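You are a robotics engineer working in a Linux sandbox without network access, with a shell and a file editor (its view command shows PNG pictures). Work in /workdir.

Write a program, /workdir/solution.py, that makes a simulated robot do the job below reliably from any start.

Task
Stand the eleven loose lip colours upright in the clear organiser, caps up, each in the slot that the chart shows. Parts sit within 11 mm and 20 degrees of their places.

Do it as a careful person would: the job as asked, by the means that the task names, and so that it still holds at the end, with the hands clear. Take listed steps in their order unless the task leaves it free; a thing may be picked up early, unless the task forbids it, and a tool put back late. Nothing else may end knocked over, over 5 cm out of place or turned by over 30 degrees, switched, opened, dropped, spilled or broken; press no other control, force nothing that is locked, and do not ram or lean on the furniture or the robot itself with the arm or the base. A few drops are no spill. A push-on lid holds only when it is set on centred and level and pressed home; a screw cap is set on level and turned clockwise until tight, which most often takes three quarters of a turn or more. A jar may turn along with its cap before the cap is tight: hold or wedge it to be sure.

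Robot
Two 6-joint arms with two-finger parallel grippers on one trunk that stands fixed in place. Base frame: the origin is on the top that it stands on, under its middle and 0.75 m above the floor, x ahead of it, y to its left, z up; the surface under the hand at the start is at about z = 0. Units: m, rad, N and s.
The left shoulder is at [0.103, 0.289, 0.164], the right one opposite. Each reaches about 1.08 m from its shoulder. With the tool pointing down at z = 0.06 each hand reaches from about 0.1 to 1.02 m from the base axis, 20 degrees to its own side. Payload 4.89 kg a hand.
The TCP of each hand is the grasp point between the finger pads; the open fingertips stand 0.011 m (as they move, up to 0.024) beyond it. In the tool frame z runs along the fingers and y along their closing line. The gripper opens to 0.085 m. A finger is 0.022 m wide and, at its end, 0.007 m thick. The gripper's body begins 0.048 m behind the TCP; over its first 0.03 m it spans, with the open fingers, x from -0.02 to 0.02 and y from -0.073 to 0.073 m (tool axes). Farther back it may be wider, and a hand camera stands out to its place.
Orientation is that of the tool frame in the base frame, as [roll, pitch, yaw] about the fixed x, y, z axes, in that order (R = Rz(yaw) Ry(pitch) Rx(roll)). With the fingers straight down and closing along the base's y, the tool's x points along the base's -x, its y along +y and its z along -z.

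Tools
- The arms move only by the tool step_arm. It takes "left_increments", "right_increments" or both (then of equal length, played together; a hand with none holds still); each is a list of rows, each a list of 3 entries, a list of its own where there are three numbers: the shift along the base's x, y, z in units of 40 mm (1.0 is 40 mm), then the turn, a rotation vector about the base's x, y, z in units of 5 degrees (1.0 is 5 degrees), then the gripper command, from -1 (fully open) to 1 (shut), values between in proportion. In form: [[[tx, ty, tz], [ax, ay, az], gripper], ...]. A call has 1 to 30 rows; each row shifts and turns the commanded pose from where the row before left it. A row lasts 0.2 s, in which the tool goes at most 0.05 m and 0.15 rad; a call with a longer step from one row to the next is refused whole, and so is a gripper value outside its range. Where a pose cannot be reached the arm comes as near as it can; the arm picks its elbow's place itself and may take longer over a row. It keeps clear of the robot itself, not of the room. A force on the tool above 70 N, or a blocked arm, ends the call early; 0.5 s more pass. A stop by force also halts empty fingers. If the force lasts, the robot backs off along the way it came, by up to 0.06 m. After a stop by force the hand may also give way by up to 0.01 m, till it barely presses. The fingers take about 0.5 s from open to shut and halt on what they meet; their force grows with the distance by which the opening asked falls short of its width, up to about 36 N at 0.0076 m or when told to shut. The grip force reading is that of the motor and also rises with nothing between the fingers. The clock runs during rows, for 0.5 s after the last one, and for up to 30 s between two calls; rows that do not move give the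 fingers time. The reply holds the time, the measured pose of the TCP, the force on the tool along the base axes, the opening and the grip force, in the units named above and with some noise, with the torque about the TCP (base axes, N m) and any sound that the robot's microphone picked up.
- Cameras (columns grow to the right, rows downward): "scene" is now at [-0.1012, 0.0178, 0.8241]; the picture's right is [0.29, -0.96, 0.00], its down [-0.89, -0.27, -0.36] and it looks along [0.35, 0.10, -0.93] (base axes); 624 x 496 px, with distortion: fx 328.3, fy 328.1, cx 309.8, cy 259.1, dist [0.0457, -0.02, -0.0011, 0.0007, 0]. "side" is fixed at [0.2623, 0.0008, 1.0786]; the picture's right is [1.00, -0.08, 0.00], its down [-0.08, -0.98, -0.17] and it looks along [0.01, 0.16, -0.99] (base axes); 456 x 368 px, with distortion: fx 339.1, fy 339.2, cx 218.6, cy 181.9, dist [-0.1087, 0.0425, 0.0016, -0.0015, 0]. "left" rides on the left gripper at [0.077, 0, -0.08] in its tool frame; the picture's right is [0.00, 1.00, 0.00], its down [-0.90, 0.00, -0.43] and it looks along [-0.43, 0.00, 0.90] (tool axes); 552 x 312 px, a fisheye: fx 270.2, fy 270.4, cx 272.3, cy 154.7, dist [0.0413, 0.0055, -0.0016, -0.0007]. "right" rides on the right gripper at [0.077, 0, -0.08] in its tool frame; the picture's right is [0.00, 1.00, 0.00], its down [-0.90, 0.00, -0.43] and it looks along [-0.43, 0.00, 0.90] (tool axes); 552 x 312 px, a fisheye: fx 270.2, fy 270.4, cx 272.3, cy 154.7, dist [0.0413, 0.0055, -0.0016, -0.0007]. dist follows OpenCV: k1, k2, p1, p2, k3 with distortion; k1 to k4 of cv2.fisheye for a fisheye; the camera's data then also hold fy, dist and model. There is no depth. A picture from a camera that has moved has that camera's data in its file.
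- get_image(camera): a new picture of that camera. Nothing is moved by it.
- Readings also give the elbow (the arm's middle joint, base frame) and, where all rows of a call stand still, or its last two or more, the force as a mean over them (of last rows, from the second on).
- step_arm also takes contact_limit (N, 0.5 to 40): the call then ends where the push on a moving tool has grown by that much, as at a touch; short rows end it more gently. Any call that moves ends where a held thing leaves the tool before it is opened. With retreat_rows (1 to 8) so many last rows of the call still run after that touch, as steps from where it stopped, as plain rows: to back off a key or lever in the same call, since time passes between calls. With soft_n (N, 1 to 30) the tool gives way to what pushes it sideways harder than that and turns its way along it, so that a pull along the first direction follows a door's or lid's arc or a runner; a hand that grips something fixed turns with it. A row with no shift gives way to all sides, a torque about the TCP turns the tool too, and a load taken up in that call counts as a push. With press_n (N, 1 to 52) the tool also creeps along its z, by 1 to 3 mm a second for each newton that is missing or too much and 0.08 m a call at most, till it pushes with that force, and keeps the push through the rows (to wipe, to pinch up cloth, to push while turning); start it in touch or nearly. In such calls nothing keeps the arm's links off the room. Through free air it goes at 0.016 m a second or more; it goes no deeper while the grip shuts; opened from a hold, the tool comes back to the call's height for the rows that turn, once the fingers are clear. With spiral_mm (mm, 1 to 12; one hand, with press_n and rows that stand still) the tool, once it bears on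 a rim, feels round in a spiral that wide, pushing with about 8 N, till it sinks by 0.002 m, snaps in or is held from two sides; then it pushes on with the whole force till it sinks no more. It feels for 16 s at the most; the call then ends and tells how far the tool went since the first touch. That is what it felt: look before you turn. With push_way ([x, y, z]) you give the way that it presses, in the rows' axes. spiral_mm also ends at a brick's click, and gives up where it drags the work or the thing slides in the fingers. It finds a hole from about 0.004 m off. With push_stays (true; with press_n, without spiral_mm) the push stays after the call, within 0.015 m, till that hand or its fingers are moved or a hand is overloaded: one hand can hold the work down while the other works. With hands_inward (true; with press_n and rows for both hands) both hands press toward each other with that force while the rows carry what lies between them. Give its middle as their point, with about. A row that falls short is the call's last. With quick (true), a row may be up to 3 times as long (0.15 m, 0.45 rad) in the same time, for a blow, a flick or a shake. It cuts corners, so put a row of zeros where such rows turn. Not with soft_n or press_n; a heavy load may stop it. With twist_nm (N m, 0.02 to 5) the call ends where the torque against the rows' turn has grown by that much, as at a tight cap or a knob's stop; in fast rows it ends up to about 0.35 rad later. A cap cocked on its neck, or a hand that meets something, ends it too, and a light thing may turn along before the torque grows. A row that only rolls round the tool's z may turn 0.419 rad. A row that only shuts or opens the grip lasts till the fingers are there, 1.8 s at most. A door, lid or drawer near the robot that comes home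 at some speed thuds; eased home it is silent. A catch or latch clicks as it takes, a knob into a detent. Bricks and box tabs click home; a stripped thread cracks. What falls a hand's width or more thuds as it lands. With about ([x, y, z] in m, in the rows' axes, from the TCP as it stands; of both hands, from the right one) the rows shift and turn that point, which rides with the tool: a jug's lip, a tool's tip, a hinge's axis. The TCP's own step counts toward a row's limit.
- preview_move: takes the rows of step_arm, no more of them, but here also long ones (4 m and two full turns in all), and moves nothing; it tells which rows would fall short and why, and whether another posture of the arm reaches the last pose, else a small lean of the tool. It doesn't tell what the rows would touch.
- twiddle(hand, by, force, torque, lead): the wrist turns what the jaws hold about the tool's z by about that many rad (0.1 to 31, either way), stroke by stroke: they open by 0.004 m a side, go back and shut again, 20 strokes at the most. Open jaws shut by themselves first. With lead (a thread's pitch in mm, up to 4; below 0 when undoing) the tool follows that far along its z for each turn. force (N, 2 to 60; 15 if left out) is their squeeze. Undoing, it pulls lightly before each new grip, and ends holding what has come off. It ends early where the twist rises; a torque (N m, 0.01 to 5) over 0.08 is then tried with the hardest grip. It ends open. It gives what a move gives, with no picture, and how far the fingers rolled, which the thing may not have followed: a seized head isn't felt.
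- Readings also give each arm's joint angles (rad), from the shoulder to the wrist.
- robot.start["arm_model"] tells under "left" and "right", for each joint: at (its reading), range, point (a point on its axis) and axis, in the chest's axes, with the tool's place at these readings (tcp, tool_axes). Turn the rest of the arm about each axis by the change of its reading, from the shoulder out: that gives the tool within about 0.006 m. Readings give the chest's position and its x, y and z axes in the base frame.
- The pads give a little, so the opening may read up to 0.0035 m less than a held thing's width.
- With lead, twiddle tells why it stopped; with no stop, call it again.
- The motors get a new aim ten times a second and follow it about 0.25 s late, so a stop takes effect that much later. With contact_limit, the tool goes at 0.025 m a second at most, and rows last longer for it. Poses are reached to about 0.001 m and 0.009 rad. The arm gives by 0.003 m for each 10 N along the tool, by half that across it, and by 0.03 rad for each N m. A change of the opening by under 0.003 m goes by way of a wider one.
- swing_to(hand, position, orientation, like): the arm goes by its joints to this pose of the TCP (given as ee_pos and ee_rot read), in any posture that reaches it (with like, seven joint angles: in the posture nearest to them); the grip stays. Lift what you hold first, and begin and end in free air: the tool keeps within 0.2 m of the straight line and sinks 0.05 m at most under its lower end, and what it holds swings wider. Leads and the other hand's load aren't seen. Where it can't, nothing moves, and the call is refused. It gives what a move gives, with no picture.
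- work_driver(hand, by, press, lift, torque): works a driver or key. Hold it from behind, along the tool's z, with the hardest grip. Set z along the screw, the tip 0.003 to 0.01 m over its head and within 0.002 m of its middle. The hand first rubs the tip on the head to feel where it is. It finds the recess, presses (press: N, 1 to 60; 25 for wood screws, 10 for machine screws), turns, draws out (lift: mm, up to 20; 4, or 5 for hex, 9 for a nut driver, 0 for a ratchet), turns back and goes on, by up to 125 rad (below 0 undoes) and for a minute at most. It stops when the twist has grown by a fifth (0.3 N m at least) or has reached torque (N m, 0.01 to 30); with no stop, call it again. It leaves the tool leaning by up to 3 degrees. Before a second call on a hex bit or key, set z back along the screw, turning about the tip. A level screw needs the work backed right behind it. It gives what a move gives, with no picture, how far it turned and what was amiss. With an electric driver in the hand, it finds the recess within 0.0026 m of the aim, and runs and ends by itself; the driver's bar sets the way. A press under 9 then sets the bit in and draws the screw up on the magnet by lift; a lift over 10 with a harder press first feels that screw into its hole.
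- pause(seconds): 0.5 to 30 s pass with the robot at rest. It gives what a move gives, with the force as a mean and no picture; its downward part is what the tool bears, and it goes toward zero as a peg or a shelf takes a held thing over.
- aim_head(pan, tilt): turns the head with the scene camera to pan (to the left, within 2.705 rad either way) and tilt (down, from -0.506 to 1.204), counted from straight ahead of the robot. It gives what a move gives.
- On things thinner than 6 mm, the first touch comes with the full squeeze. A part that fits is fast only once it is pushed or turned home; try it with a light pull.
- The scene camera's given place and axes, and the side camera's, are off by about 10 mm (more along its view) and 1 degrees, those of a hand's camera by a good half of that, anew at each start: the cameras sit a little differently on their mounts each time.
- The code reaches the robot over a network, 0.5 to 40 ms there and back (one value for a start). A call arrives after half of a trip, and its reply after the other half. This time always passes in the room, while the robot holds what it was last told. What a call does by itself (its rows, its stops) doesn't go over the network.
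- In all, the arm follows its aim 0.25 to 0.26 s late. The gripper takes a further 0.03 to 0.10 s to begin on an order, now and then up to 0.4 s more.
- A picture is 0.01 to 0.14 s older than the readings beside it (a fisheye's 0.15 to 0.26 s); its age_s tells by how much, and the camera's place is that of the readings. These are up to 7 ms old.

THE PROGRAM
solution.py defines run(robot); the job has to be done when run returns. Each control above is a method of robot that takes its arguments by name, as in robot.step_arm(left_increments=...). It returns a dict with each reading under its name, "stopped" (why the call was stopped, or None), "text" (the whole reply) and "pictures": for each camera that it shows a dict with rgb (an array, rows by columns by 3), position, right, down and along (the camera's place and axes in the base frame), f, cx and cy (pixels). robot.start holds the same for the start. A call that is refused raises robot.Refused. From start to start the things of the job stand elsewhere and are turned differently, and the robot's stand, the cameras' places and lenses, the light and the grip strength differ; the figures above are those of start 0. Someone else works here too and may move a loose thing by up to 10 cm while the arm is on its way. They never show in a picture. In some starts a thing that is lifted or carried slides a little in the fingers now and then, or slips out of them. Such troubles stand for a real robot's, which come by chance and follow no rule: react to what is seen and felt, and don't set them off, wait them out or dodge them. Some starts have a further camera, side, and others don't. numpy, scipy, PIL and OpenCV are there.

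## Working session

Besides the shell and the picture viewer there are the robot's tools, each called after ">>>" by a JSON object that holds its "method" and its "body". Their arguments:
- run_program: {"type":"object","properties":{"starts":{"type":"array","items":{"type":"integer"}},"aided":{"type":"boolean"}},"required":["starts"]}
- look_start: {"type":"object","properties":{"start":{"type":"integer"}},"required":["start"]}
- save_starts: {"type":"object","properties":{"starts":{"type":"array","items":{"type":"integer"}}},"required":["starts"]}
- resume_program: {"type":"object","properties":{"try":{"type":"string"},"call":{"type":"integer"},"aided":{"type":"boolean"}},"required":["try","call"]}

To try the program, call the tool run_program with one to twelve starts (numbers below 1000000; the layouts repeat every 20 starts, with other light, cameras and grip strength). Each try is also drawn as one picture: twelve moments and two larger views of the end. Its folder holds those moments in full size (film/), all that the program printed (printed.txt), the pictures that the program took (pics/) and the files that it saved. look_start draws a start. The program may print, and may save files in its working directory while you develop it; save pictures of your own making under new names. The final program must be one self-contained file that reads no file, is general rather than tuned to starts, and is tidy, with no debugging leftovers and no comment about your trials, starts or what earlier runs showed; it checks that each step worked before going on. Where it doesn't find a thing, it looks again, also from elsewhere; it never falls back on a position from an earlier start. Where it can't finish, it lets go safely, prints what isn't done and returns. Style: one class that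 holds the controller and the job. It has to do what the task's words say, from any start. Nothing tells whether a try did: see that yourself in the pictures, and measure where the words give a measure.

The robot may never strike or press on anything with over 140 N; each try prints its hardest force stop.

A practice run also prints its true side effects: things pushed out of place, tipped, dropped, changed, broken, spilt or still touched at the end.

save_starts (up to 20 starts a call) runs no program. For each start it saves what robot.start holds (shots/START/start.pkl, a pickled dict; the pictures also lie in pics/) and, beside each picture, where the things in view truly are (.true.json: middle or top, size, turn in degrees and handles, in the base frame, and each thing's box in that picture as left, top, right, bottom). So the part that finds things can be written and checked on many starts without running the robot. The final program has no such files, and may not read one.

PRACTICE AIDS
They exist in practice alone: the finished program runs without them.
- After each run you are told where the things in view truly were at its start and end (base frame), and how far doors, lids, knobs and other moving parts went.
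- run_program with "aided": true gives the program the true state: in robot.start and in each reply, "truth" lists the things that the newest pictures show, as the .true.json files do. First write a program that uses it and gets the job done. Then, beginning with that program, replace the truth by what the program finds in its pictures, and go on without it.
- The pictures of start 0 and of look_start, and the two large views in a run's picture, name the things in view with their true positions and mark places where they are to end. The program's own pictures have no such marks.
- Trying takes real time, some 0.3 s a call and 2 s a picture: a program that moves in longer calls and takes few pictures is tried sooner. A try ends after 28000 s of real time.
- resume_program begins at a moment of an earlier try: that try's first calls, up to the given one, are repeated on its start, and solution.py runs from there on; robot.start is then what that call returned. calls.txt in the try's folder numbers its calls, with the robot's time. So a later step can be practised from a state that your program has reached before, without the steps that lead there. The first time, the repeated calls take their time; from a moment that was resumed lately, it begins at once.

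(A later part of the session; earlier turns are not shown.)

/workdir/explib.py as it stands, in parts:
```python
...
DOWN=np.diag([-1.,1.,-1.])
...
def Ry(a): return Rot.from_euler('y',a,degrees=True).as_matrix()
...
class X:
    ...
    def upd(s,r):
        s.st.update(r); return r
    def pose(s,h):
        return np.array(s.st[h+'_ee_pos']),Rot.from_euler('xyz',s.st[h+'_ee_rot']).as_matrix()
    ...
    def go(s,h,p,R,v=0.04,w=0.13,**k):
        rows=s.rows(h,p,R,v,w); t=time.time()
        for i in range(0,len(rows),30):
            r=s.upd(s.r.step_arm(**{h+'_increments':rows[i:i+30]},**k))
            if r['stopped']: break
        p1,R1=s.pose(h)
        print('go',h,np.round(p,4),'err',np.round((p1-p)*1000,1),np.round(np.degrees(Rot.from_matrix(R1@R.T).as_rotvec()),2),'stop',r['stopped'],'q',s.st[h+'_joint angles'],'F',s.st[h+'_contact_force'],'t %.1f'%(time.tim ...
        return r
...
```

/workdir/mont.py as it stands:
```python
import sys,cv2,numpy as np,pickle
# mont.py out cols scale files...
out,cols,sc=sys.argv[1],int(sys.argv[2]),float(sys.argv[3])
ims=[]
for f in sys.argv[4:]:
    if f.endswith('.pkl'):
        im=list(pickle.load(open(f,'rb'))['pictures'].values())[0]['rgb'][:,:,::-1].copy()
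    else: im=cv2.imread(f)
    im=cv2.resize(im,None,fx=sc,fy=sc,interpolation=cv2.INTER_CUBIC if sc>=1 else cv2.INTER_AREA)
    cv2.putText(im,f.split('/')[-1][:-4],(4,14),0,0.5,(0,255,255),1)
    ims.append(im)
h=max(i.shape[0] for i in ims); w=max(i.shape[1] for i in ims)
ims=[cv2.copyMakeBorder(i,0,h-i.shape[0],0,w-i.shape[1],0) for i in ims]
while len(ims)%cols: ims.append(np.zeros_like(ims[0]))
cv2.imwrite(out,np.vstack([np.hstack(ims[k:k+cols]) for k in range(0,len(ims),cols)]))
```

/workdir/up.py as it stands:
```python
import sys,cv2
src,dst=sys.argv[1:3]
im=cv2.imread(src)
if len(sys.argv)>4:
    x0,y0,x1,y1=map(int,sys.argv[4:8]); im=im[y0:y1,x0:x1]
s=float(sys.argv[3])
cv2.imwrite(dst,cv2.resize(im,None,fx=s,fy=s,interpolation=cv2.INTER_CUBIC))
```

View /workdir/tmp/a.png

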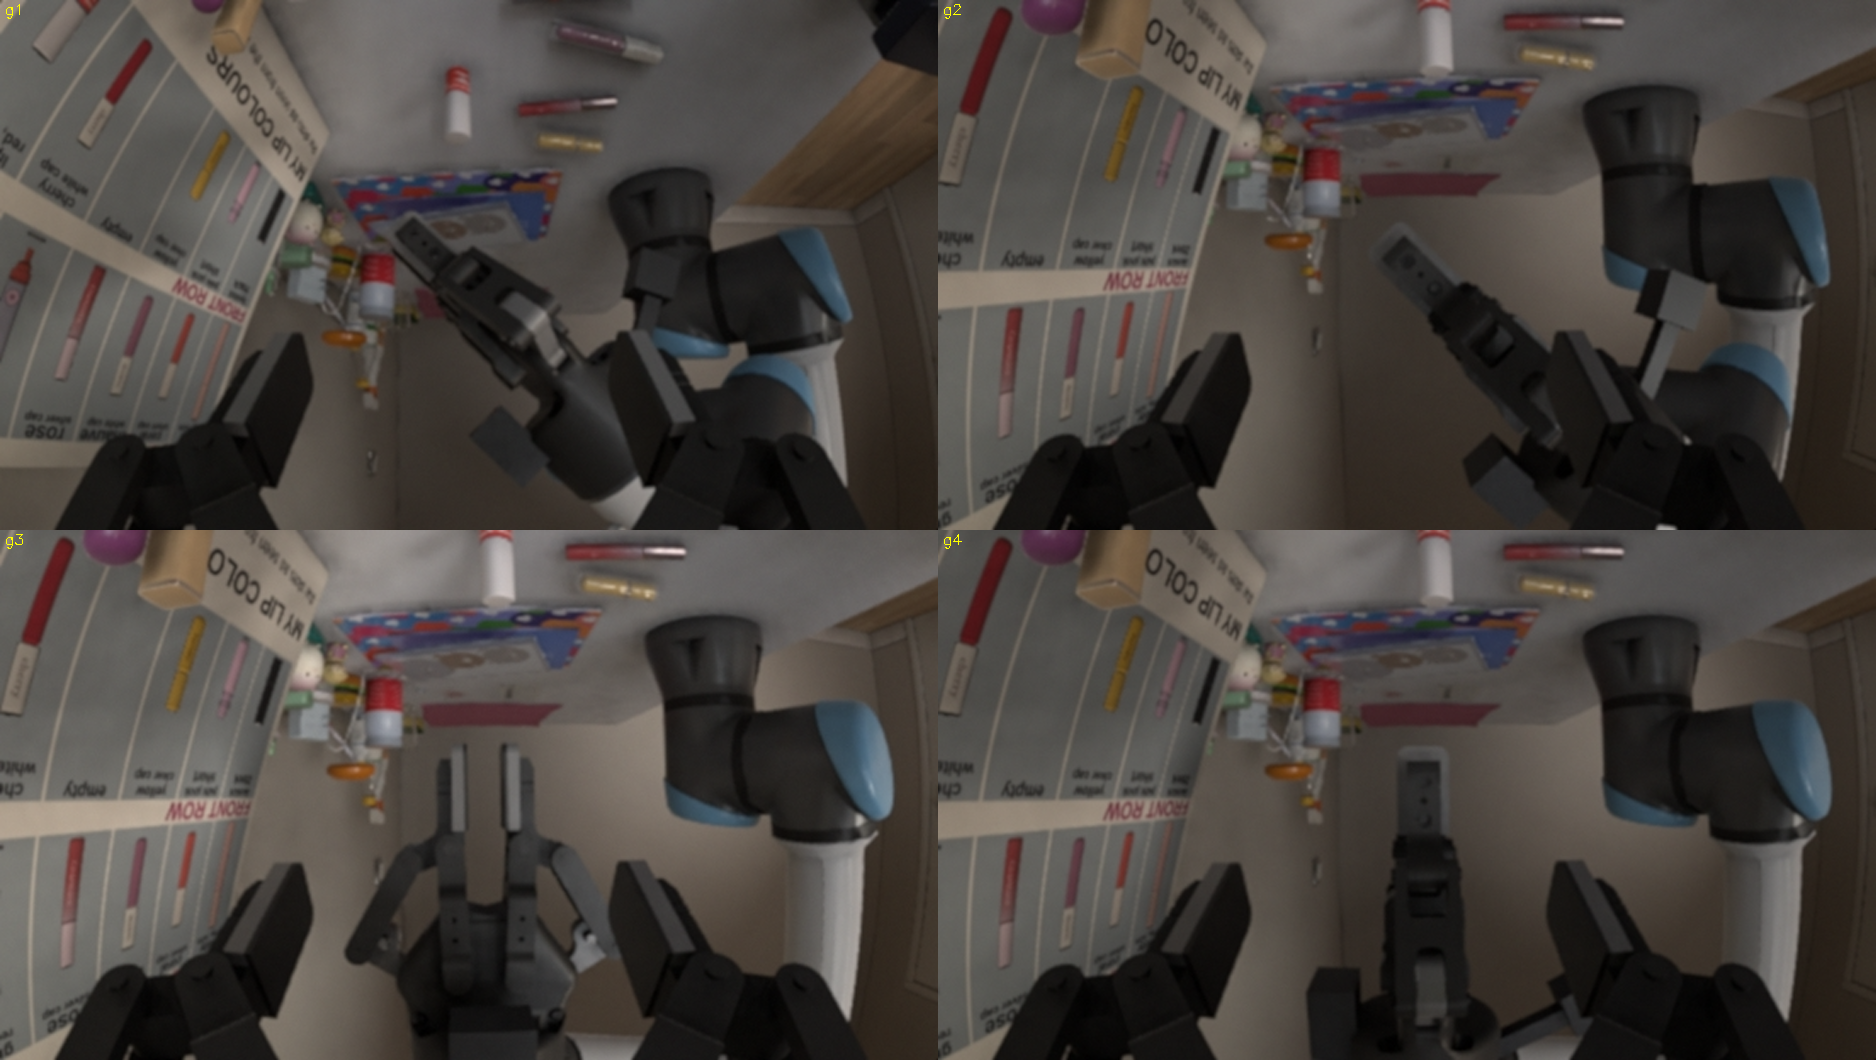

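View /workdir/tmp/b.png

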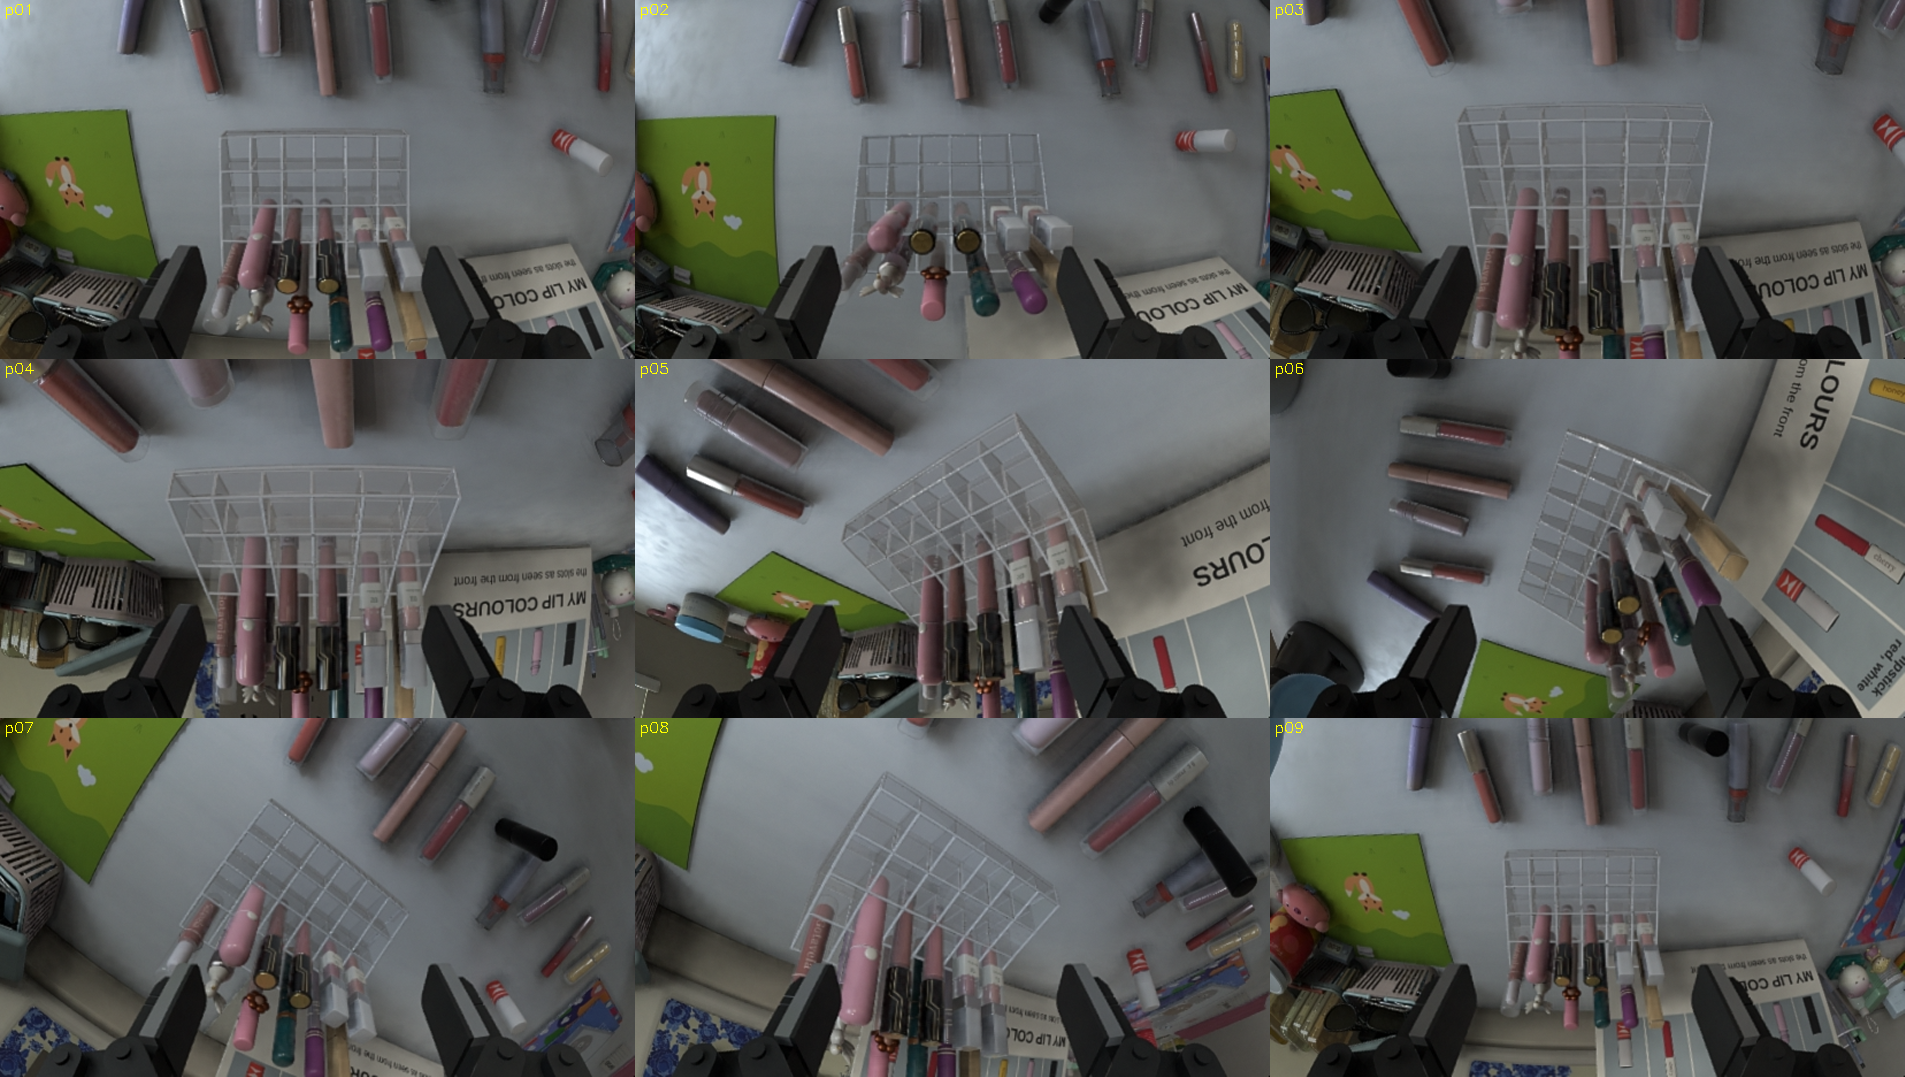

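```bash
cd /workdir; cat > vis0.py <<'E'
import numpy as np, cv2, pickle
from scipy.spatial.transform import Rotation as Rot
from scipy.optimize import least_squares
from scipy.ndimage import map_coordinates
class V:
    def __init__(s,f):
        r=pickle.load(open(f,'rb')) if isinstance(f,str) else f
        s.p=p=list(r['pictures'].values())[0]; s.rgb=p['rgb']; s.r=r
        s.A=Rot.from_matrix(np.array([p['right'],p['down'],p['along']]).T).as_matrix(); s.c=np.array(p['position'])
        s.g=np.log(s.rgb.astype(np.float32).mean(2)+8)
    def proj(s,P,m=np.zeros(6),k=np.zeros(4)):
        A=s.A@Rot.from_rotvec(m[3:6]).as_matrix(); c=s.c+s.A@m[:3]
        q=(P-c)@A; r=np.hypot(q[...,0],q[...,1])+1e-12; t=np.arctan2(r,q[...,2]); d=s.p['dist']
        td=t*(1+(d[0]+k[3])*t**2+d[1]*t**4+d[2]*t**6+d[3]*t**8)/r*(1+k[0])
        return np.stack([s.p['f']*td*q[...,0]+s.p['cx']+k[1],s.p['fy']*td*q[...,1]+s.p['cy']+k[2]],-1)
E
cat > fit0.py <<'E'
from vis0 import *
import sys
views=[V(f'runs/004_start0/p0{i}.pkl') for i in range(1,10)]
def grid(o):
    x0,y0,yaw,px,py,h0,sl=o[:7]
    P=[];T=[]
    for i in range(4):
        for j in range(6):
            for t in (.25,.5,.75): P.append([i*px,(j+t-3)*py,h0+sl*i*px]);T.append([0,1,0])
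    for j in range(7):
        for i in range(3):
            for t in (.25,.5,.75): P.append([(i+t)*px,(j-3)*py,h0+sl*(i+t)*px]);T.append([1,0,sl])
    R=Rot.from_euler('z',yaw).as_matrix()
    return np.array(P)@R.T+[x0,y0,0],np.array(T)@R.T
# manual corners
obs=[(3,(166/1.15,(497-359)/1.15),(0,-3)),(3,(460/1.15,(496-359)/1.15),(0,3)),(3,(211/1.15,(595-359)/1.15),(3,-3)),(0,(220/1.15,135/1.15),(0,-3)),(0,(409/1.15,135/1.15),(0,3)),(0,(222/1.15,241/1.15),(3,-3)),(0,(409/1.15,241/1.15),(3,3)),(1,((863-635)/1.15,135/1.15),(0,-3)),(1,((1039-635)/1.15,135/1.15),(0,3))]
def f(o):
    return np.concatenate([views[v].proj(np.array([o[0]+i*o[3],o[1]+j*o[4],o[5]+o[6]*i*o[3]]))-uv for v,uv,(i,j) in obs]+[[o[2]]])
o=least_squares(f,[.335,-.065,0,.026,.026,.02,.3]).x; print(o,np.round(f(o),1))
x=np.r_[o,np.zeros(10)]
for it,w in enumerate([5,4,3,2,2,2]):
    M=[]
    for v in views:
        P,T=grid(x); uv=v.proj(P,x[7:13],x[13:]); t=v.proj(P+1e-4*T,x[7:13],x[13:])-uv; t/=np.linalg.norm(t,axis=1)[:,None]; n=t[:,::-1]*[1,-1]
        s=np.arange(-w-3,w+3.01,.25); a=np.arange(-2,2.1,1)
        q=uv[:,None,None]+s[None,:,None,None]*n[:,None,None]+a[None,None,:,None]*t[:,None,None]
        pr=map_coordinates(cv2.GaussianBlur(v.g,(0,0),.6),[q[...,1],q[...,0]],order=3,mode='nearest').mean(2)
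        rd=pr[:,12:-12]-np.maximum(pr[:,:-24],pr[:,24:])
        ok=rd.max(1)>0.03
        r2=pr[:,12:-12]-.5*(pr[:,4:-20]+pr[:,20:-4])
        k=np.where(rd>0.5*rd.max(1,keepdims=True),r2,-9).argmax(1)
        M.append((uv+s[12:-12][k][:,None]*n,n,ok&(k>0)&(k<rd.shape[1]-1)))
    def g(x):
        P,T=grid(x)
        return np.concatenate([(((v.proj(P,x[7:13],x[13:])-m)*n).sum(1))[ok] for v,(m,n,ok) in zip(views,M)]+[x[13:]*np.array([1e2,1,1,1e2])*float(sys.argv[1])])
    r=least_squares(g,x,loss='cauchy',f_scale=.4,x_scale=np.r_[[1e-3]*13,1e-2,1,1,1e-2]); x=r.x
    print(np.round(x[:7],5),np.round(x[7:10]*1e3,2),np.round(np.degrees(x[10:13]),2),np.round(x[13:],3),len(r.fun),np.median(abs(r.fun)))
P,T=grid(x)
print([round(float(np.median(abs((((v.proj(P,x[7:13],x[13:])-m)*n).sum(1))[ok]))),2) for v,(m,n,ok) in zip(views,M)],[int(m[2].sum()) for m in M])
np.save('tmp/cal0.npy',x)
E
python3 fit0.py 100; python3 fit0.py 0.1 | tail -2
```

```text
[ 3.37486442e-01 -6.35766221e-02  1.64809088e-21  2.67685578e-02
  2.62980824e-02  1.99779103e-02  4.84381027e-01] [ 2.9  0.   0.1  0.  -2.4 -1.   0.6  0.3  0.2  0.6 -0.9  0.5 -0.5  0.9
 -1.2 -1.4  0.4 -1.5  0. ]
[ 0.33626 -0.06514  0.00954  0.02595  0.02618  0.01771  0.461  ] [ 0.13 -3.85  1.2 ] [-0.25 -0.02  0.09] [ 0. -0. -0.  0.] 1007 0.22896914467774632
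[ 0.33634 -0.06513  0.00912  0.02588  0.02616  0.01766  0.46279] [ 0.21 -3.86  1.34] [-0.25 -0.04  0.09] [ 0. -0. -0.  0.] 1006 0.24503768794241054
[ 0.33635 -0.06515  0.0094   0.02588  0.02615  0.01767  0.46249] [ 0.2  -3.83  1.44] [-0.24 -0.04  0.08] [ 0. -0. -0.  0.] 994 0.24821154675904528
[ 0.33632 -0.06515  0.00971  0.02589  0.02617  0.01768  0.46084] [ 0.22 -3.84  1.32] [-0.24 -0.04  0.06] [ 0. -0. -0.  0.] 955 0.24306332202198058
[ 0.33633 -0.06515  0.00983  0.02588  0.02616  0.01775  0.4611 ] [ 0.21 -3.77  1.34] [-0.23 -0.04  0.06] [ 0. -0. -0.  0.] 951 0.24584623555230462
[ 0.33634 -0.06513  0.00951  0.02588  0.02616  0.01773  0.46097] [ 0.23 -3.81  1.34] [-0.24 -0.04  0.07] [ 0. -0. -0.  0.] 952 0.24763030037422246
[0.25, 0.25, 0.24, 0.25, 0.23, 0.25, 0.25, 0.25, 0.25] [118, 82, 120, 116, 108, 88, 88, 109, 119]
[ 0.33697 -0.06515  0.00845  0.02552  0.02575  0.01796  0.46004] [ 0.21 -3.62  1.31] [ 0.08 -0.95  0.12] [ 0.015 -4.334 -1.461  0.01 ] 956 0.24680129862289701
[0.25, 0.25, 0.24, 0.25, 0.24, 0.25, 0.24, 0.25, 0.25] [120, 82, 120, 116, 109, 89, 88, 109, 119]
```

```bash
cd /workdir; cat explib.py > solution.py; cat >> solution.py <<'E'
def run(robot):
    x=X(robot)
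    x.go('right',[0.45,-0.15,0.40],DOWN)
    x.go('right',[0.35,-0.5,0.35],DOWN)
    x.go('left',[0.35,0.35,0.42],DOWN)
    x.go('left',[0.3,0.0,0.25],DOWN)
    x.go('left',[0.33,-0.06,0.17],Ry(-45)@DOWN)
    p0,R0=x.pose('left'); cmd=np.zeros(3); cr=np.zeros(3)
    def st(d,n=1,r=(0,0,0),**k):
        nonlocal cmd,cr
        cmd=cmd+d; cr=cr+r
        x.upd(robot.step_arm(left_increments=[[list(np.array(d)/40/n),list(np.array(r)/5/n),-1]]*n,**k))
        p,R=x.pose('left'); a=np.round((p-p0)*1e3-cmd,1)
        x.upd(robot.pause(seconds=0.5)); p,R=x.pose('left')
        print('T',d,r if any(r) else '',n,k or '','e',a,np.round((p-p0)*1e3-cmd,1),np.round(np.degrees(Rot.from_matrix(R@R0.T).as_rotvec())-cr,2))
    for d in [.3]*5+[-.3]*5+[1]*3+[-1]*3+[3,3,-3,-3,10,10,-10,-10]: st([d,0,0])
    for d in [1]*3+[-1]*3+[5,-5]: st([0,d,0])
    for d in [-1]*3+[1]*3+[20,20,-20,-20]: st([0,0,d])
    for d in [20,-20,20,-20]: st([0,0,d],10)
    for d in [20,-20]: st([0,0,d],10,contact_limit=5)
    for d in [.3,.3,.3,-.3,-.3,-.3]: st([0,0,0],r=(0,d,0))
E
```

```text
(no output)
```

>>> {"method": "run_program", "body": {"starts": [0]}}

```text
start 0: the program ran to its end; ended at 116 s after 113 calls; force stops 0; side effects: none; picture: runs/005_start0/film.png
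truly, at the start (base frame, m): slim nude lip gloss middle [0.263, -0.059, 0.007], turned -83.0 degrees; coral lip gloss middle [0.273, -0.154, 0.007], turned -78.0 degrees; spare mauve lip gloss middle [0.226, 0.137, 0.008], turned -103.0 degrees; rose lip gloss middle [0.243, 0.231, 0.007], turned -79.0 degrees; grey lip gloss middle [0.273, 0.089, 0.008], turned -81.0 degrees; lilac lip gloss middle [0.226, -0.218, 0.008], turned -109.0 degrees; black lipstick middle [0.215, 0.032, 0.014], turned 130.0 degrees; blush pink lip gloss middle [0.244, -0.101, 0.009], turned -89.0 degrees; yellow lip gloss middle [0.23, 0.285, 0.011], turned -98.0 degrees; spare cherry lip gloss middle [0.258, -0.014, 0.008], turned -83.0 degrees; red and white lipstick middle [0.336, 0.19, 0.015], turned -33.0 degrees; pink rosette lip gloss wand middle [0.427, -0.074, 0.102], turned -90.0 degrees; dark teal lip gloss wand middle [0.427, -0.047, 0.103], turned -90.0 degrees; plum lip gloss wand middle [0.427, -0.022, 0.103], turned -90.0 degrees; brick-red lip gloss wand middle [0.428, -0.13, 0.095], turned -90.0 degrees; beige square lip gloss wand middle [0.427, 0.0, 0.103], turned -90.0 degrees
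truly, at the end (base frame, m): slim nude lip gloss middle [0.263, -0.059, 0.007], turned -83.0 degrees; coral lip gloss middle [0.273, -0.154, 0.007], turned -78.0 degrees; spare mauve lip gloss middle [0.226, 0.137, 0.008], turned -103.0 degrees; rose lip gloss middle [0.243, 0.231, 0.007], turned -79.0 degrees; grey lip gloss middle [0.273, 0.089, 0.008], turned -81.0 degrees; lilac lip gloss middle [0.226, -0.218, 0.008], turned -109.0 degrees; black lipstick middle [0.215, 0.032, 0.014], turned 130.0 degrees; blush pink lip gloss middle [0.244, -0.101, 0.009], turned -89.0 degrees; yellow lip gloss middle [0.23, 0.285, 0.011], turned -98.0 degrees; spare cherry lip gloss middle [0.258, -0.014, 0.008], turned -83.0 degrees; red and white lipstick middle [0.336, 0.19, 0.015], turned -33.0 degrees; black-capped rosewood lip gloss wand middle [0.401, -0.055, 0.078], turned -90.0 degrees; black-capped terracotta lip gloss wand middle [0.402, -0.081, 0.078], turned -90.0 degrees; square mauve-pink lip gloss wand middle [0.401, -0.027, 0.078], turned -90.0 degrees; dark teal lip gloss wand middle [0.427, -0.047, 0.103], turned -90.0 degrees; pink rosette lip gloss wand middle [0.427, -0.074, 0.102], turned -90.0 degrees
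truly, parts that move: powder compact lid turns from 0 (shut) to 100 (open) degrees: 0.1 at the start, 0.1 to 0.1 on the way, 0.1 at the end
-1.3  0.9  1.4] [-0.04 -0.17 -0.04]
T [10, 0, 0]  1  e [-1.9  0.7  1.2] [-1.5  0.8  1.3] [-0.04 -0.17 -0.04]
T [-10, 0, 0]  1  e [-0.9  0.9  1.8] [-0.8  1.   1.7] [-0.04 -0.17 -0.04]
T [-10, 0, 0]  1  e [-0.5  0.5  2. ] [-0.4  0.4  2. ] [-0.04 -0.17 -0.04]
T [0, 1, 0]  1  e [-0.7  0.5  2. ] [-0.7  0.5  1.9] [-0.04 -0.17 -0.04]
T [0, 1, 0]  1  e [0.1 0.7 2. ] [0.  0.6 2. ] [-0.04 -0.17 -0.04]
T [0, 1, 0]  1  e [-0.4  0.5  2. ] [-0.4  0.5  1.9] [-0.04 -0.17 -0.04]
T [0, -1, 0]  1  e [-0.4  1.5  2. ] [-0.4  1.5  2. ] [-0.04 -0.17 -0.04]
T [0, -1, 0]  1  e [-0.7  0.7  1.9] [-0.4  1.   1.9] [-0.04 -0.17 -0.04]
T [0, -1, 0]  1  e [-0.1  1.1  2. ] [-0.1  1.1  2.1] [-0.04 -0.17 -0.04]
T [0, 5, 0]  1  e [-0.5  0.6  1.9] [-0.5  0.5  1.8] [-0.04 -0.17 -0.04]
T [0, -5, 0]  1  e [0.1 0.2 0.8] [0.  0.3 0.9] [-0.04 -0.17 -0.04]
T [0, 0, -1]  1  e [0.  0.3 1.9] [0.  0.3 1.9] [-0.04 -0.17 -0.04]
T [0, 0, -1]  1  e [0.  0.4 1.8] [0.  0.4 1.9] [-0.04 -0.17 -0.04]
T [0, 0, -1]  1  e [-0.2  1.4  1.7] [-0.2  1.4  1.7] [-0.04 -0.17 -0.04]
T [0, 0, 1]  1  e [-0.1  1.4  1.8] [-0.1  1.4  1.7] [-0.04 -0.17 -0.04]
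T [0, 0, 1]  1  e [-0.2  1.3  1.6] [-0.2  1.3  1.6] [-0.04 -0.17 -0.04]
T [0, 0, 1]  1  e [-0.4  1.5  2.9] [-0.4  1.5  2.7] [-0.04 -0.17 -0.04]
T [0, 0, 20]  1  e [-0.1  1.6  2.5] [-0.1  1.6  2.3] [-0.04 -0.17 -0.04]
T [0, 0, 20]  1  e [0.1 1.5 2. ] [0.1 1.5 1.6] [-0.04 -0.17 -0.04]
T [0, 0, -20]  1  e [-0.7  1.2  1.4] [-0.7  1.1  1.7] [-0.04 -0.17 -0.04]
T [0, 0, -20]  1  e [-0.5  1.2  1.2] [-0.6  1.2  1.3] [-0.04 -0.17 -0.04]
T [0, 0, 20]  10  e [-0.1  1.   1.2] [-0.1  1.   1. ] [-0.04 -0.17 -0.04]
T [0, 0, -20]  10  e [-0.4  1.1  0.1] [-0.4  1.2  0.3] [-0.04 -0.17 -0.04]
T [0, 0, 20]  10  e [0.1 1.6 1.3] [0.1 1.6 1.1] [-0.04 -0.17 -0.04]
T [0, 0, -20]  10  e [0.  1.1 1.2] [0.  1.1 1.2] [-0.04 -0.17 -0.04]
T [0, 0, 20]  10 {'contact_limit': 5} e [-0.2  1.   1.8] [-0.2  1.   1.6] [-0.04 -0.17 -0.04]
T [0, 0, -20]  10 {'contact_limit': 5} e [-0.9  0.5  1.6] [-0.9  0.5  1.8] [-0.04 -0.17 -0.04]
T [0, 0, 0] (0, 0.3, 0) 1  e [0.  0.9 0.6] [0.  0.9 0.7] [-0.04 -0.47 -0.04]
T [0, 0, 0] (0, 0.3, 0) 1  e [0.1 1.1 1.8] [0.2 1.2 1.7] [-0.2  -0.26  0.03]
T [0, 0, 0] (0, 0.3, 0) 1  e [-0.7  0.7  1.5] [-0.6  0.8  1.4] [-0.33 -0.04 -0.04]
T [0, 0, 0] (0, -0.3, 0) 1  e [-0.6  0.9  1.3] [-0.6  0.9  1.3] [-0.2  -0.26  0.03]
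T [0, 0, 0] (0, -0.3, 0) 1  e [-0.6  0.9  1.3] [-0.6  0.9  1.3] [-0.2   0.04  0.03]
T [0, 0, 0] (0, -0.3, 0) 1  e [-0.6  0.9  1.2] [-0.6  0.9  1.2] [-0.04 -0.17 -0.04]
```

```bash
cd /workdir; grep "^T" runs/005_start0/printed.txt
```

```text
T [0.3, 0, 0]  1  e [-0.5 -0.2  0. ] [-0.4 -0.2  0. ] [-0.04 -0.17 -0.04]
T [0.3, 0, 0]  1  e [-0.   0.9  0.1] [-0.1  0.9  0.1] [-0.04 -0.17 -0.04]
T [0.3, 0, 0]  1  e [-0.5  1.   1.2] [-0.5  1.   1.1] [-0.04 -0.17 -0.04]
T [0.3, 0, 0]  1  e [-0.8  1.   1.1] [-0.8  1.   1.1] [-0.04 -0.17 -0.04]
T [0.3, 0, 0]  1  e [0.  0.5 1. ] [-0.1  0.5  1. ] [-0.04 -0.17 -0.04]
T [-0.3, 0, 0]  1  e [0.2 0.5 1. ] [0.2 0.5 1. ] [-0.04 -0.17 -0.04]
T [-0.3, 0, 0]  1  e [-0.9  1.4  1.2] [-0.9  1.3  1.1] [-0.04 -0.17 -0.04]
T [-0.3, 0, 0]  1  e [-0.5  1.3  1.1] [-0.6  1.3  1.1] [-0.04 -0.17 -0.04]
T [-0.3, 0, 0]  1  e [-0.2  1.3  1.1] [-0.3  1.3  1.1] [-0.04 -0.17 -0.04]
T [-0.3, 0, 0]  1  e [-0.8  1.1  0.8] [-0.8  1.1  0.9] [-0.04 -0.17 -0.04]
T [1, 0, 0]  1  e [-0.9  1.3  1. ] [-0.9  1.3  1. ] [-0.04 -0.17 -0.04]
T [1, 0, 0]  1  e [-1.   1.5  1. ] [-1.   1.5  1. ] [-0.04 -0.17 -0.04]
T [1, 0, 0]  1  e [-0.8  1.   2.1] [-0.8  1.   2.1] [-0.04 -0.17 -0.04]
T [-1, 0, 0]  1  e [0.2 1.7 1.9] [0.2 1.6 1.8] [-0.04 -0.17 -0.04]
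T [-1, 0, 0]  1  e [-0.5  1.5  1.8] [-0.5  1.5  1.7] [-0.04 -0.17 -0.04]
T [-1, 0, 0]  1  e [-0.6  1.1  1.9] [-0.6  1.1  1.9] [-0.04 -0.17 -0.04]
T [3, 0, 0]  1  e [-0.7  0.8  1.7] [-0.8  0.9  1.7] [-0.04 -0.17 -0.04]
T [3, 0, 0]  1  e [-0.6  0.8  1.9] [-0.6  0.9  2. ] [-0.04 -0.17 -0.04]
T [-3, 0, 0]  1  e [-0.7  1.1  1.1] [-0.4  1.1  1.3] [-0.04 -0.17 -0.04]
T [-3, 0, 0]  1  e [-0.4  1.3  1.2] [-0.3  1.2  1.1] [-0.04 -0.17 -0.04]
T [10, 0, 0]  1  e [-1.3  0.8  1.3] [-1.3  0.9  1.4] [-0.04 -0.17 -0.04]
T [10, 0, 0]  1  e [-1.9  0.7  1.2] [-1.5  0.8  1.3] [-0.04 -0.17 -0.04]
T [-10, 0, 0]  1  e [-0.9  0.9  1.8] [-0.8  1.   1.7] [-0.04 -0.17 -0.04]
T [-10, 0, 0]  1  e [-0.5  0.5  2. ] [-0.4  0.4  2. ] [-0.04 -0.17 -0.04]
T [0, 1, 0]  1  e [-0.7  0.5  2. ] [-0.7  0.5  1.9] [-0.04 -0.17 -0.04]
T [0, 1, 0]  1  e [0.1 0.7 2. ] [0.  0.6 2. ] [-0.04 -0.17 -0.04]
T [0, 1, 0]  1  e [-0.4  0.5  2. ] [-0.4  0.5  1.9] [-0.04 -0.17 -0.04]
T [0, -1, 0]  1  e [-0.4  1.5  2. ] [-0.4  1.5  2. ] [-0.04 -0.17 -0.04]
T [0, -1, 0]  1  e [-0.7  0.7  1.9] [-0.4  1.   1.9] [-0.04 -0.17 -0.04]
T [0, -1, 0]  1  e [-0.1  1.1  2. ] [-0.1  1.1  2.1] [-0.04 -0.17 -0.04]
T [0, 5, 0]  1  e [-0.5  0.6  1.9] [-0.5  0.5  1.8] [-0.04 -0.17 -0.04]
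T [0, -5, 0]  1  e [0.1 0.2 0.8] [0.  0.3 0.9] [-0.04 -0.17 -0.04]
T [0, 0, -1]  1  e [0.  0.3 1.9] [0.  0.3 1.9] [-0.04 -0.17 -0.04]
T [0, 0, -1]  1  e [0.  0.4 1.8] [0.  0.4 1.9] [-0.04 -0.17 -0.04]
T [0, 0, -1]  1  e [-0.2  1.4  1.7] [-0.2  1.4  1.7] [-0.04 -0.17 -0.04]
T [0, 0, 1]  1  e [-0.1  1.4  1.8] [-0.1  1.4  1.7] [-0.04 -0.17 -0.04]
T [0, 0, 1]  1  e [-0.2  1.3  1.6] [-0.2  1.3  1.6] [-0.04 -0.17 -0.04]
T [0, 0, 1]  1  e [-0.4  1.5  2.9] [-0.4  1.5  2.7] [-0.04 -0.17 -0.04]
T [0, 0, 20]  1  e [-0.1  1.6  2.5] [-0.1  1.6  2.3] [-0.04 -0.17 -0.04]
T [0, 0, 20]  1  e [0.1 1.5 2. ] [0.1 1.5 1.6] [-0.04 -0.17 -0.04]
T [0, 0, -20]  1  e [-0.7  1.2  1.4] [-0.7  1.1  1.7] [-0.04 -0.17 -0.04]
T [0, 0, -20]  1  e [-0.5  1.2  1.2] [-0.6  1.2  1.3] [-0.04 -0.17 -0.04]
T [0, 0, 20]  10  e [-0.1  1.   1.2] [-0.1  1.   1. ] [-0.04 -0.17 -0.04]
T [0, 0, -20]  10  e [-0.4  1.1  0.1] [-0.4  1.2  0.3] [-0.04 -0.17 -0.04]
T [0, 0, 20]  10  e [0.1 1.6 1.3] [0.1 1.6 1.1] [-0.04 -0.17 -0.04]
T [0, 0, -20]  10  e [0.  1.1 1.2] [0.  1.1 1.2] [-0.04 -0.17 -0.04]
T [0, 0, 20]  10 {'contact_limit': 5} e [-0.2  1.   1.8] [-0.2  1.   1.6] [-0.04 -0.17 -0.04]
T [0, 0, -20]  10 {'contact_limit': 5} e [-0.9  0.5  1.6] [-0.9  0.5  1.8] [-0.04 -0.17 -0.04]
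T [0, 0, 0] (0, 0.3, 0) 1  e [0.  0.9 0.6] [0.  0.9 0.7] [-0.04 -0.47 -0.04]
T [0, 0, 0] (0, 0.3, 0) 1  e [0.1 1.1 1.8] [0.2 1.2 1.7] [-0.2  -0.26  0.03]
T [0, 0, 0] (0, 0.3, 0) 1  e [-0.7  0.7  1.5] [-0.6  0.8  1.4] [-0.33 -0.04 -0.04]
T [0, 0, 0] (0, -0.3, 0) 1  e [-0.6  0.9  1.3] [-0.6  0.9  1.3] [-0.2  -0.26  0.03]
T [0, 0, 0] (0, -0.3, 0) 1  e [-0.6  0.9  1.3] [-0.6  0.9  1.3] [-0.2   0.04  0.03]
T [0, 0, 0] (0, -0.3, 0) 1  e [-0.6  0.9  1.2] [-0.6  0.9  1.2] [-0.04 -0.17 -0.04]
```

```bash
cd /workdir
cat > aid1.py <<'E'
import numpy as np, pickle, time
from scipy.spatial.transform import Rotation as Rot
DOWN=np.diag([-1.,1.,-1.])
def ori(yaw,tilt): return Rot.from_euler('ZY',[yaw,-tilt],degrees=True).as_matrix()@DOWN
# name: truth name, dia, length, bottle length, row, col
IT={'redwhite':('red and white lipstick',20,73,30,0,5),'yellow':('yellow lip gloss',22,80,58,0,2),'blush':('blush pink lip gloss',18,81,60,0,1),'black':('black lipstick',19,69,28,0,0),
'lilac':('lilac lip gloss',17,102,72,1,5),'grey':('grey lip gloss',17,97,44,1,4),'rose':('rose lip gloss',13,94.5,70,1,3),'mauve':('spare mauve lip gloss',15,100,73,1,2),'coral':('coral lip gloss',14,100,69,1,1),'nude':('slim nude lip gloss',13,117,84,1,0),'cherry':('spare cherry lip gloss',15,100,73,0,4)}
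CORNER=np.array([-0.011,0,0.0243])
class X:
    def __init__(s,robot):
        s.r=robot; s.st=dict(robot.start); s.g={'left':-1,'right':-1}; s.n=0; s.a={'left':np.zeros(2),'right':np.zeros(2)}; s.T={}; s.upd(robot.start)
    def upd(s,r):
        s.st.update(r)
        for t in r.get('truth',[]): s.T[t['name']]=t
        if 'sound' in r['text'] or 'heard' in r['text']: print('SOUND',[l for l in r['text'].split('\n') if 'sound' in l or 'heard' in l])
        return r
    def pose(s,h):
        return np.array(s.st[h+'_ee_pos']),Rot.from_euler('xyz',s.st[h+'_ee_rot']).as_matrix()
    def rows(s,h,way,v=0.04,w=0.13):
        p0,R0=s.pose(h); a0=s.a[h]; rows=[]
        for p,yaw,tilt in way:
            a=np.array([yaw,tilt],float); p=np.array(p,float)
            n=int(max(1,np.ceil(np.linalg.norm(p-p0)/v),np.ceil(np.radians(np.linalg.norm(a-a0))/w)))
            for k in range(1,n+1):
                R=ori(*(a0+(a-a0)*k/n))
                rows.append([((p-p0)/n/0.04).tolist(),(Rot.from_matrix(R@R0.T).as_rotvec(degrees=True)/5).tolist(),s.g[h]]); R0=R
            p0=p;a0=a
        return rows
    def can(s,h,way):
        rows=s.rows(h,way,0.15,0.5); t=time.time()
        r=s.r.preview_move(**{h+'_increments':rows}); print('can',h,len(rows),r['text'][:200],'%.1f'%(time.time()-t),list(r))
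        return 'short' not in r['text']
    def go(s,h,way,v=0.04,w=0.13,**k):
        rows=s.rows(h,way,v,w); t=time.time()
        for i in range(0,len(rows),30):
            r=s.upd(s.r.step_arm(**{h+'_increments':rows[i:i+30]},**k))
            if r['stopped']: break
        p1,R1=s.pose(h); p,yaw,tilt=way[-1]; s.a[h]=np.array([yaw,tilt],float)
        print('go',h,np.round(p,4),round(yaw),tilt,'err',np.round((p1-p)*1000,1),np.round(Rot.from_matrix(R1@ori(yaw,tilt).T).as_rotvec(degrees=True),1),'F',s.st[h+'_contact_force'],'w',s.st[h+'_grip_width'],'t %.1f'%(time.time()-t),(r['stopped'] or '')[:90])
        return r
    def shift(s,h,d,v=0.04,**k):
        d=np.array(d,float); n=int(max(1,np.ceil(np.linalg.norm(d)/v)))
        r=s.upd(s.r.step_arm(**{h+'_increments':[[(d/n/0.04).tolist(),[0,0,0],s.g[h]]]*n},**k))
        print('shift',np.round(d*1e3,1),s.st[h+'_ee_pos'],'F',s.st[h+'_contact_force'],'w',s.st[h+'_grip_width'],(r['stopped'] or '')[:90])
        return r
    def grip(s,h,w,n=1):
        g0=s.g[h]; s.g[h]=g=float(np.clip(1-2*w/0.085,-1,1))
        r=s.upd(s.r.step_arm(**{h+'_increments':[[[0,0,0],[0,0,0],g0+(g-g0)*k/n] for k in range(1,n+1)]}))
        print('grip',h,w,s.st[h+'_grip_width'],s.st[h+'_finger_force'],s.st[h+'_contact_force'],r['stopped'])
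    def pic(s,c,name):
        r=s.upd(s.r.get_image(camera=c)); s.n+=1
        r['state']={k:v for k,v in s.st.items() if k not in('pictures','text','truth')}
        pickle.dump(r,open(f'{s.n:03d}_{name}.pkl','wb'))
    def item(s,n):
        t=s.T[IT[n][0]]; a=np.radians(t['yaw']-90); u=np.array([np.cos(a),np.sin(a),0]) if t['tilt']>45 else np.array([0,0,1.])
        return np.array(t['centre'])-u*IT[n][3]/2e3,u
    def tell(s,n,tag):
        print('TRUTH',tag,n,[(t['centre'],t.get('yaw'),t.get('tilt'),t.get('foot_top_z')) for k,t in s.T.items() if k.startswith(IT[n][0])],s.st['clock'])
PARK={'right':[0.38,-0.72,0.36],'left':[0.38,0.72,0.36]}
def run(robot):
    x=X(robot); L='left'; Z=np.array([0,0,1.])
    for h in('right','left'):
        p=x.pose(h)[0]; x.go(h,[([0.36,p[1],0.40],0,0)]+([(PARK[h],0,0)] if h=='right' else []))
    x.go(L,[([0.26,0.12,0.27],0,-15)]); x.pic(L,'survey')
    x.go(L,[([0.26,-0.15,0.27],0,-15)]); x.pic(L,'survey')
    off=np.zeros(3)
    for n,c in [('pink rosette',(.427,-.074)),('dark teal',(.427,-.047)),('plum',(.427,-.022)),('beige square',(.427,0)),('black-capped terracotta',(.402,-.081)),('pink pearl',(.402,-.105)),('brick-red',(.428,-.13))]:
        if n+' lip gloss wand' in x.T: off[:2]=np.round((np.array(x.T[n+' lip gloss wand']['centre'][:2])-c)/.05)*.05
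    print('off',off)
    O=np.array([.3363,-.0651,0])+off; RO=Rot.from_euler('z',.0095).as_matrix()
    for yaw,tilt,d in [(0,-10,0.25),(0,35,0.21),(-45,20,0.22),(35,15,0.22)]:
        R=ori(yaw,tilt); x.go(L,[(O+[.04,0,.03]-d*(R@np.array([-0.43,0,0.903]))-R@np.array([0.077,0,-0.08]),yaw,tilt)]); x.pic(L,'org')
    x.go(L,[(O+[0,0.2,0.30],0,30)]); x.pic(L,'chart')
    S=O+[0.05,0.19,0]
    for n,(tn,d,l,bl,row,col) in IT.items():
        d/=1e3;l/=1e3; r=d/2
        x.grip(L,d+0.012)
        b,u=x.item(n); x.tell(n,'start')
        if u[2]<.5:
            h=L
            for tr in range(2):
                b,u=x.item(n); yaw=(np.degrees(np.arctan2(u[1],u[0]))%360)-180; c=b+u*l/2; c[2]=0
                way=[([*x.pose(h)[0][:2],0.2],*x.a[h]),(c+Z*.2,yaw,0),(c+Z*.11,yaw,0)]
                if tr==0 and not x.can(h,way+[(c+Z*.026,yaw,0)]):
                    x.go(L,[way[0],([.35,.3,.36],0,0),(PARK[L],0,0)]); h='right'; x.grip(h,d+.012)
                    way=[([.3,-.2,.36],0,0),(c+Z*.2,yaw,0),(c+Z*.11,yaw,0)]; x.can(h,way+[(c+Z*.026,yaw,0)])
                x.go(h,way); x.pic(h,n+'_hover')
                if np.linalg.norm(x.item(n)[0]-b)<.003: break
                print('MOVED')
            x.go(h,[(c+Z*.05,yaw,0)]); x.go(h,[(c+Z*.026,yaw,0)],v=.006,contact_limit=4)
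            x.grip(h,0); x.go(h,[(c+Z*.115,yaw,0)]); x.pic(h,n+'_lift'); x.tell(n,'lifted')
            x.go(h,[([min(c[0],O[0]-.1),c[1],.115],yaw,0),([O[0]-.1,S[1],.115],-45,0),(S+Z*.115,-90,0),(S+Z*.04,-90,0)])
            x.go(h,[(S+Z*.02,-90,0)],v=.004,contact_limit=2); x.grip(h,d+.012)
            if h!=L:
                x.go(h,[(S+Z*.2,-90,0),([.3,-.2,.36],0,0),(PARK[h],0,0)]); x.go(L,[([.35,.3,.36],0,0),(S+Z*.15,0,0)])
                x.go(L,[(S+[0,.03,.07],90,-45)])
            else: x.go(L,[(S+Z*.08,-90,0),(S+[-.03,0,.1],0,0),(S+[0,.03,.07],90,-45)])
            x.pic(L,n+'_stage'); x.tell(n,'staged')
            b,u=x.item(n); yaw=np.degrees(np.arctan2(u[1],u[0])); R=ori(yaw,-45)
            c=b+u*(l-.008); c[2]=max(.0007,r-.007); p=c-R@CORNER
            x.go(L,[(p+Z*.02,yaw,-45)]); x.shift(L,p-x.pose(L)[0],v=.005,contact_limit=3)
            x.grip(L,0); x.pic(L,n+'_grip'); x.tell(n,'gripped')
            P,R=x.pose(L); bt=R.T@(x.item(n)[0]-P)
            x.go(L,[(p+Z*.04,yaw,-45),(S+[-.07,0,l+.06],-30,45)]); x.pic(L,n+'_up'); x.tell(n,'upright')
        else:
            yaw=-90 if b[0]<.25 else -30
            for tr in range(2):
                b,u=x.item(n); R=ori(yaw,45); f=np.array([np.cos(np.radians(yaw)),np.sin(np.radians(yaw)),0])
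                p=b+Z*(l-.009)+f*.007-R@CORNER
                way=[([*x.pose(L)[0][:2],0.2],*x.a[L]),(p+Z*.1-f*.03,yaw,45),(p-f*.03+Z*.02,yaw,45)]; x.can(L,way)
                x.go(L,way); x.pic(L,n+'_hover')
                if np.linalg.norm(x.item(n)[0]-b)<.003: break
                print('MOVED')
            x.go(L,[(p,yaw,45)],v=.01); x.grip(L,0); x.pic(L,n+'_grip'); x.tell(n,'gripped')
            P,R=x.pose(L); bt=R.T@(x.item(n)[0]-P)
            x.go(L,[(p+Z*.08,yaw,45)])
        yaw=-35; R=ori(yaw,45); f=np.array([np.cos(np.radians(yaw)),np.sin(np.radians(yaw)),0])
        slot=O+RO@np.array([(row+.5)*.02588,(2.5-col)*.02616,0]); rim=.0177+.461*.02588*(row+1)
        top=slot+Z*(rim+.006)-R@bt
        zz=max(top[2],x.pose(L)[0][2],(0.09 if row else 0.05)+(-R@bt)[2])
        way=[([O[0]-.07,top[1]+.04,zz],yaw,45),([*top[:2],zz],yaw,45),(top,yaw,45)]; x.can(L,way)
        x.go(L,way); x.pic(L,n+'_over'); x.tell(n,'over')
        for k in range(4):
            P,R=x.pose(L); e=slot-(P+R@bt); e[2]=0
            if np.linalg.norm(e)<.0005: break
            x.shift(L,e)
        x.shift(L,[0,0,-rim-.008],v=.004,contact_limit=2.5)
        P,R=x.pose(L); print('bottom',np.round((P+R@bt-slot)*1e3,1))
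        x.grip(L,d+.004); 
        x.shift(L,-f*.02+Z*.02,v=.006); x.shift(L,-f*.02+Z*.02); x.pic(L,n+'_placed'); x.tell(n,'placed'); print('slot',slot)
    x.go(L,[(O+[-.05,0,.2],0,30)]); x.grip(L,.085); x.pic(L,'end')
E
cp aid1.py solution.py
```

```text
(no output)
```

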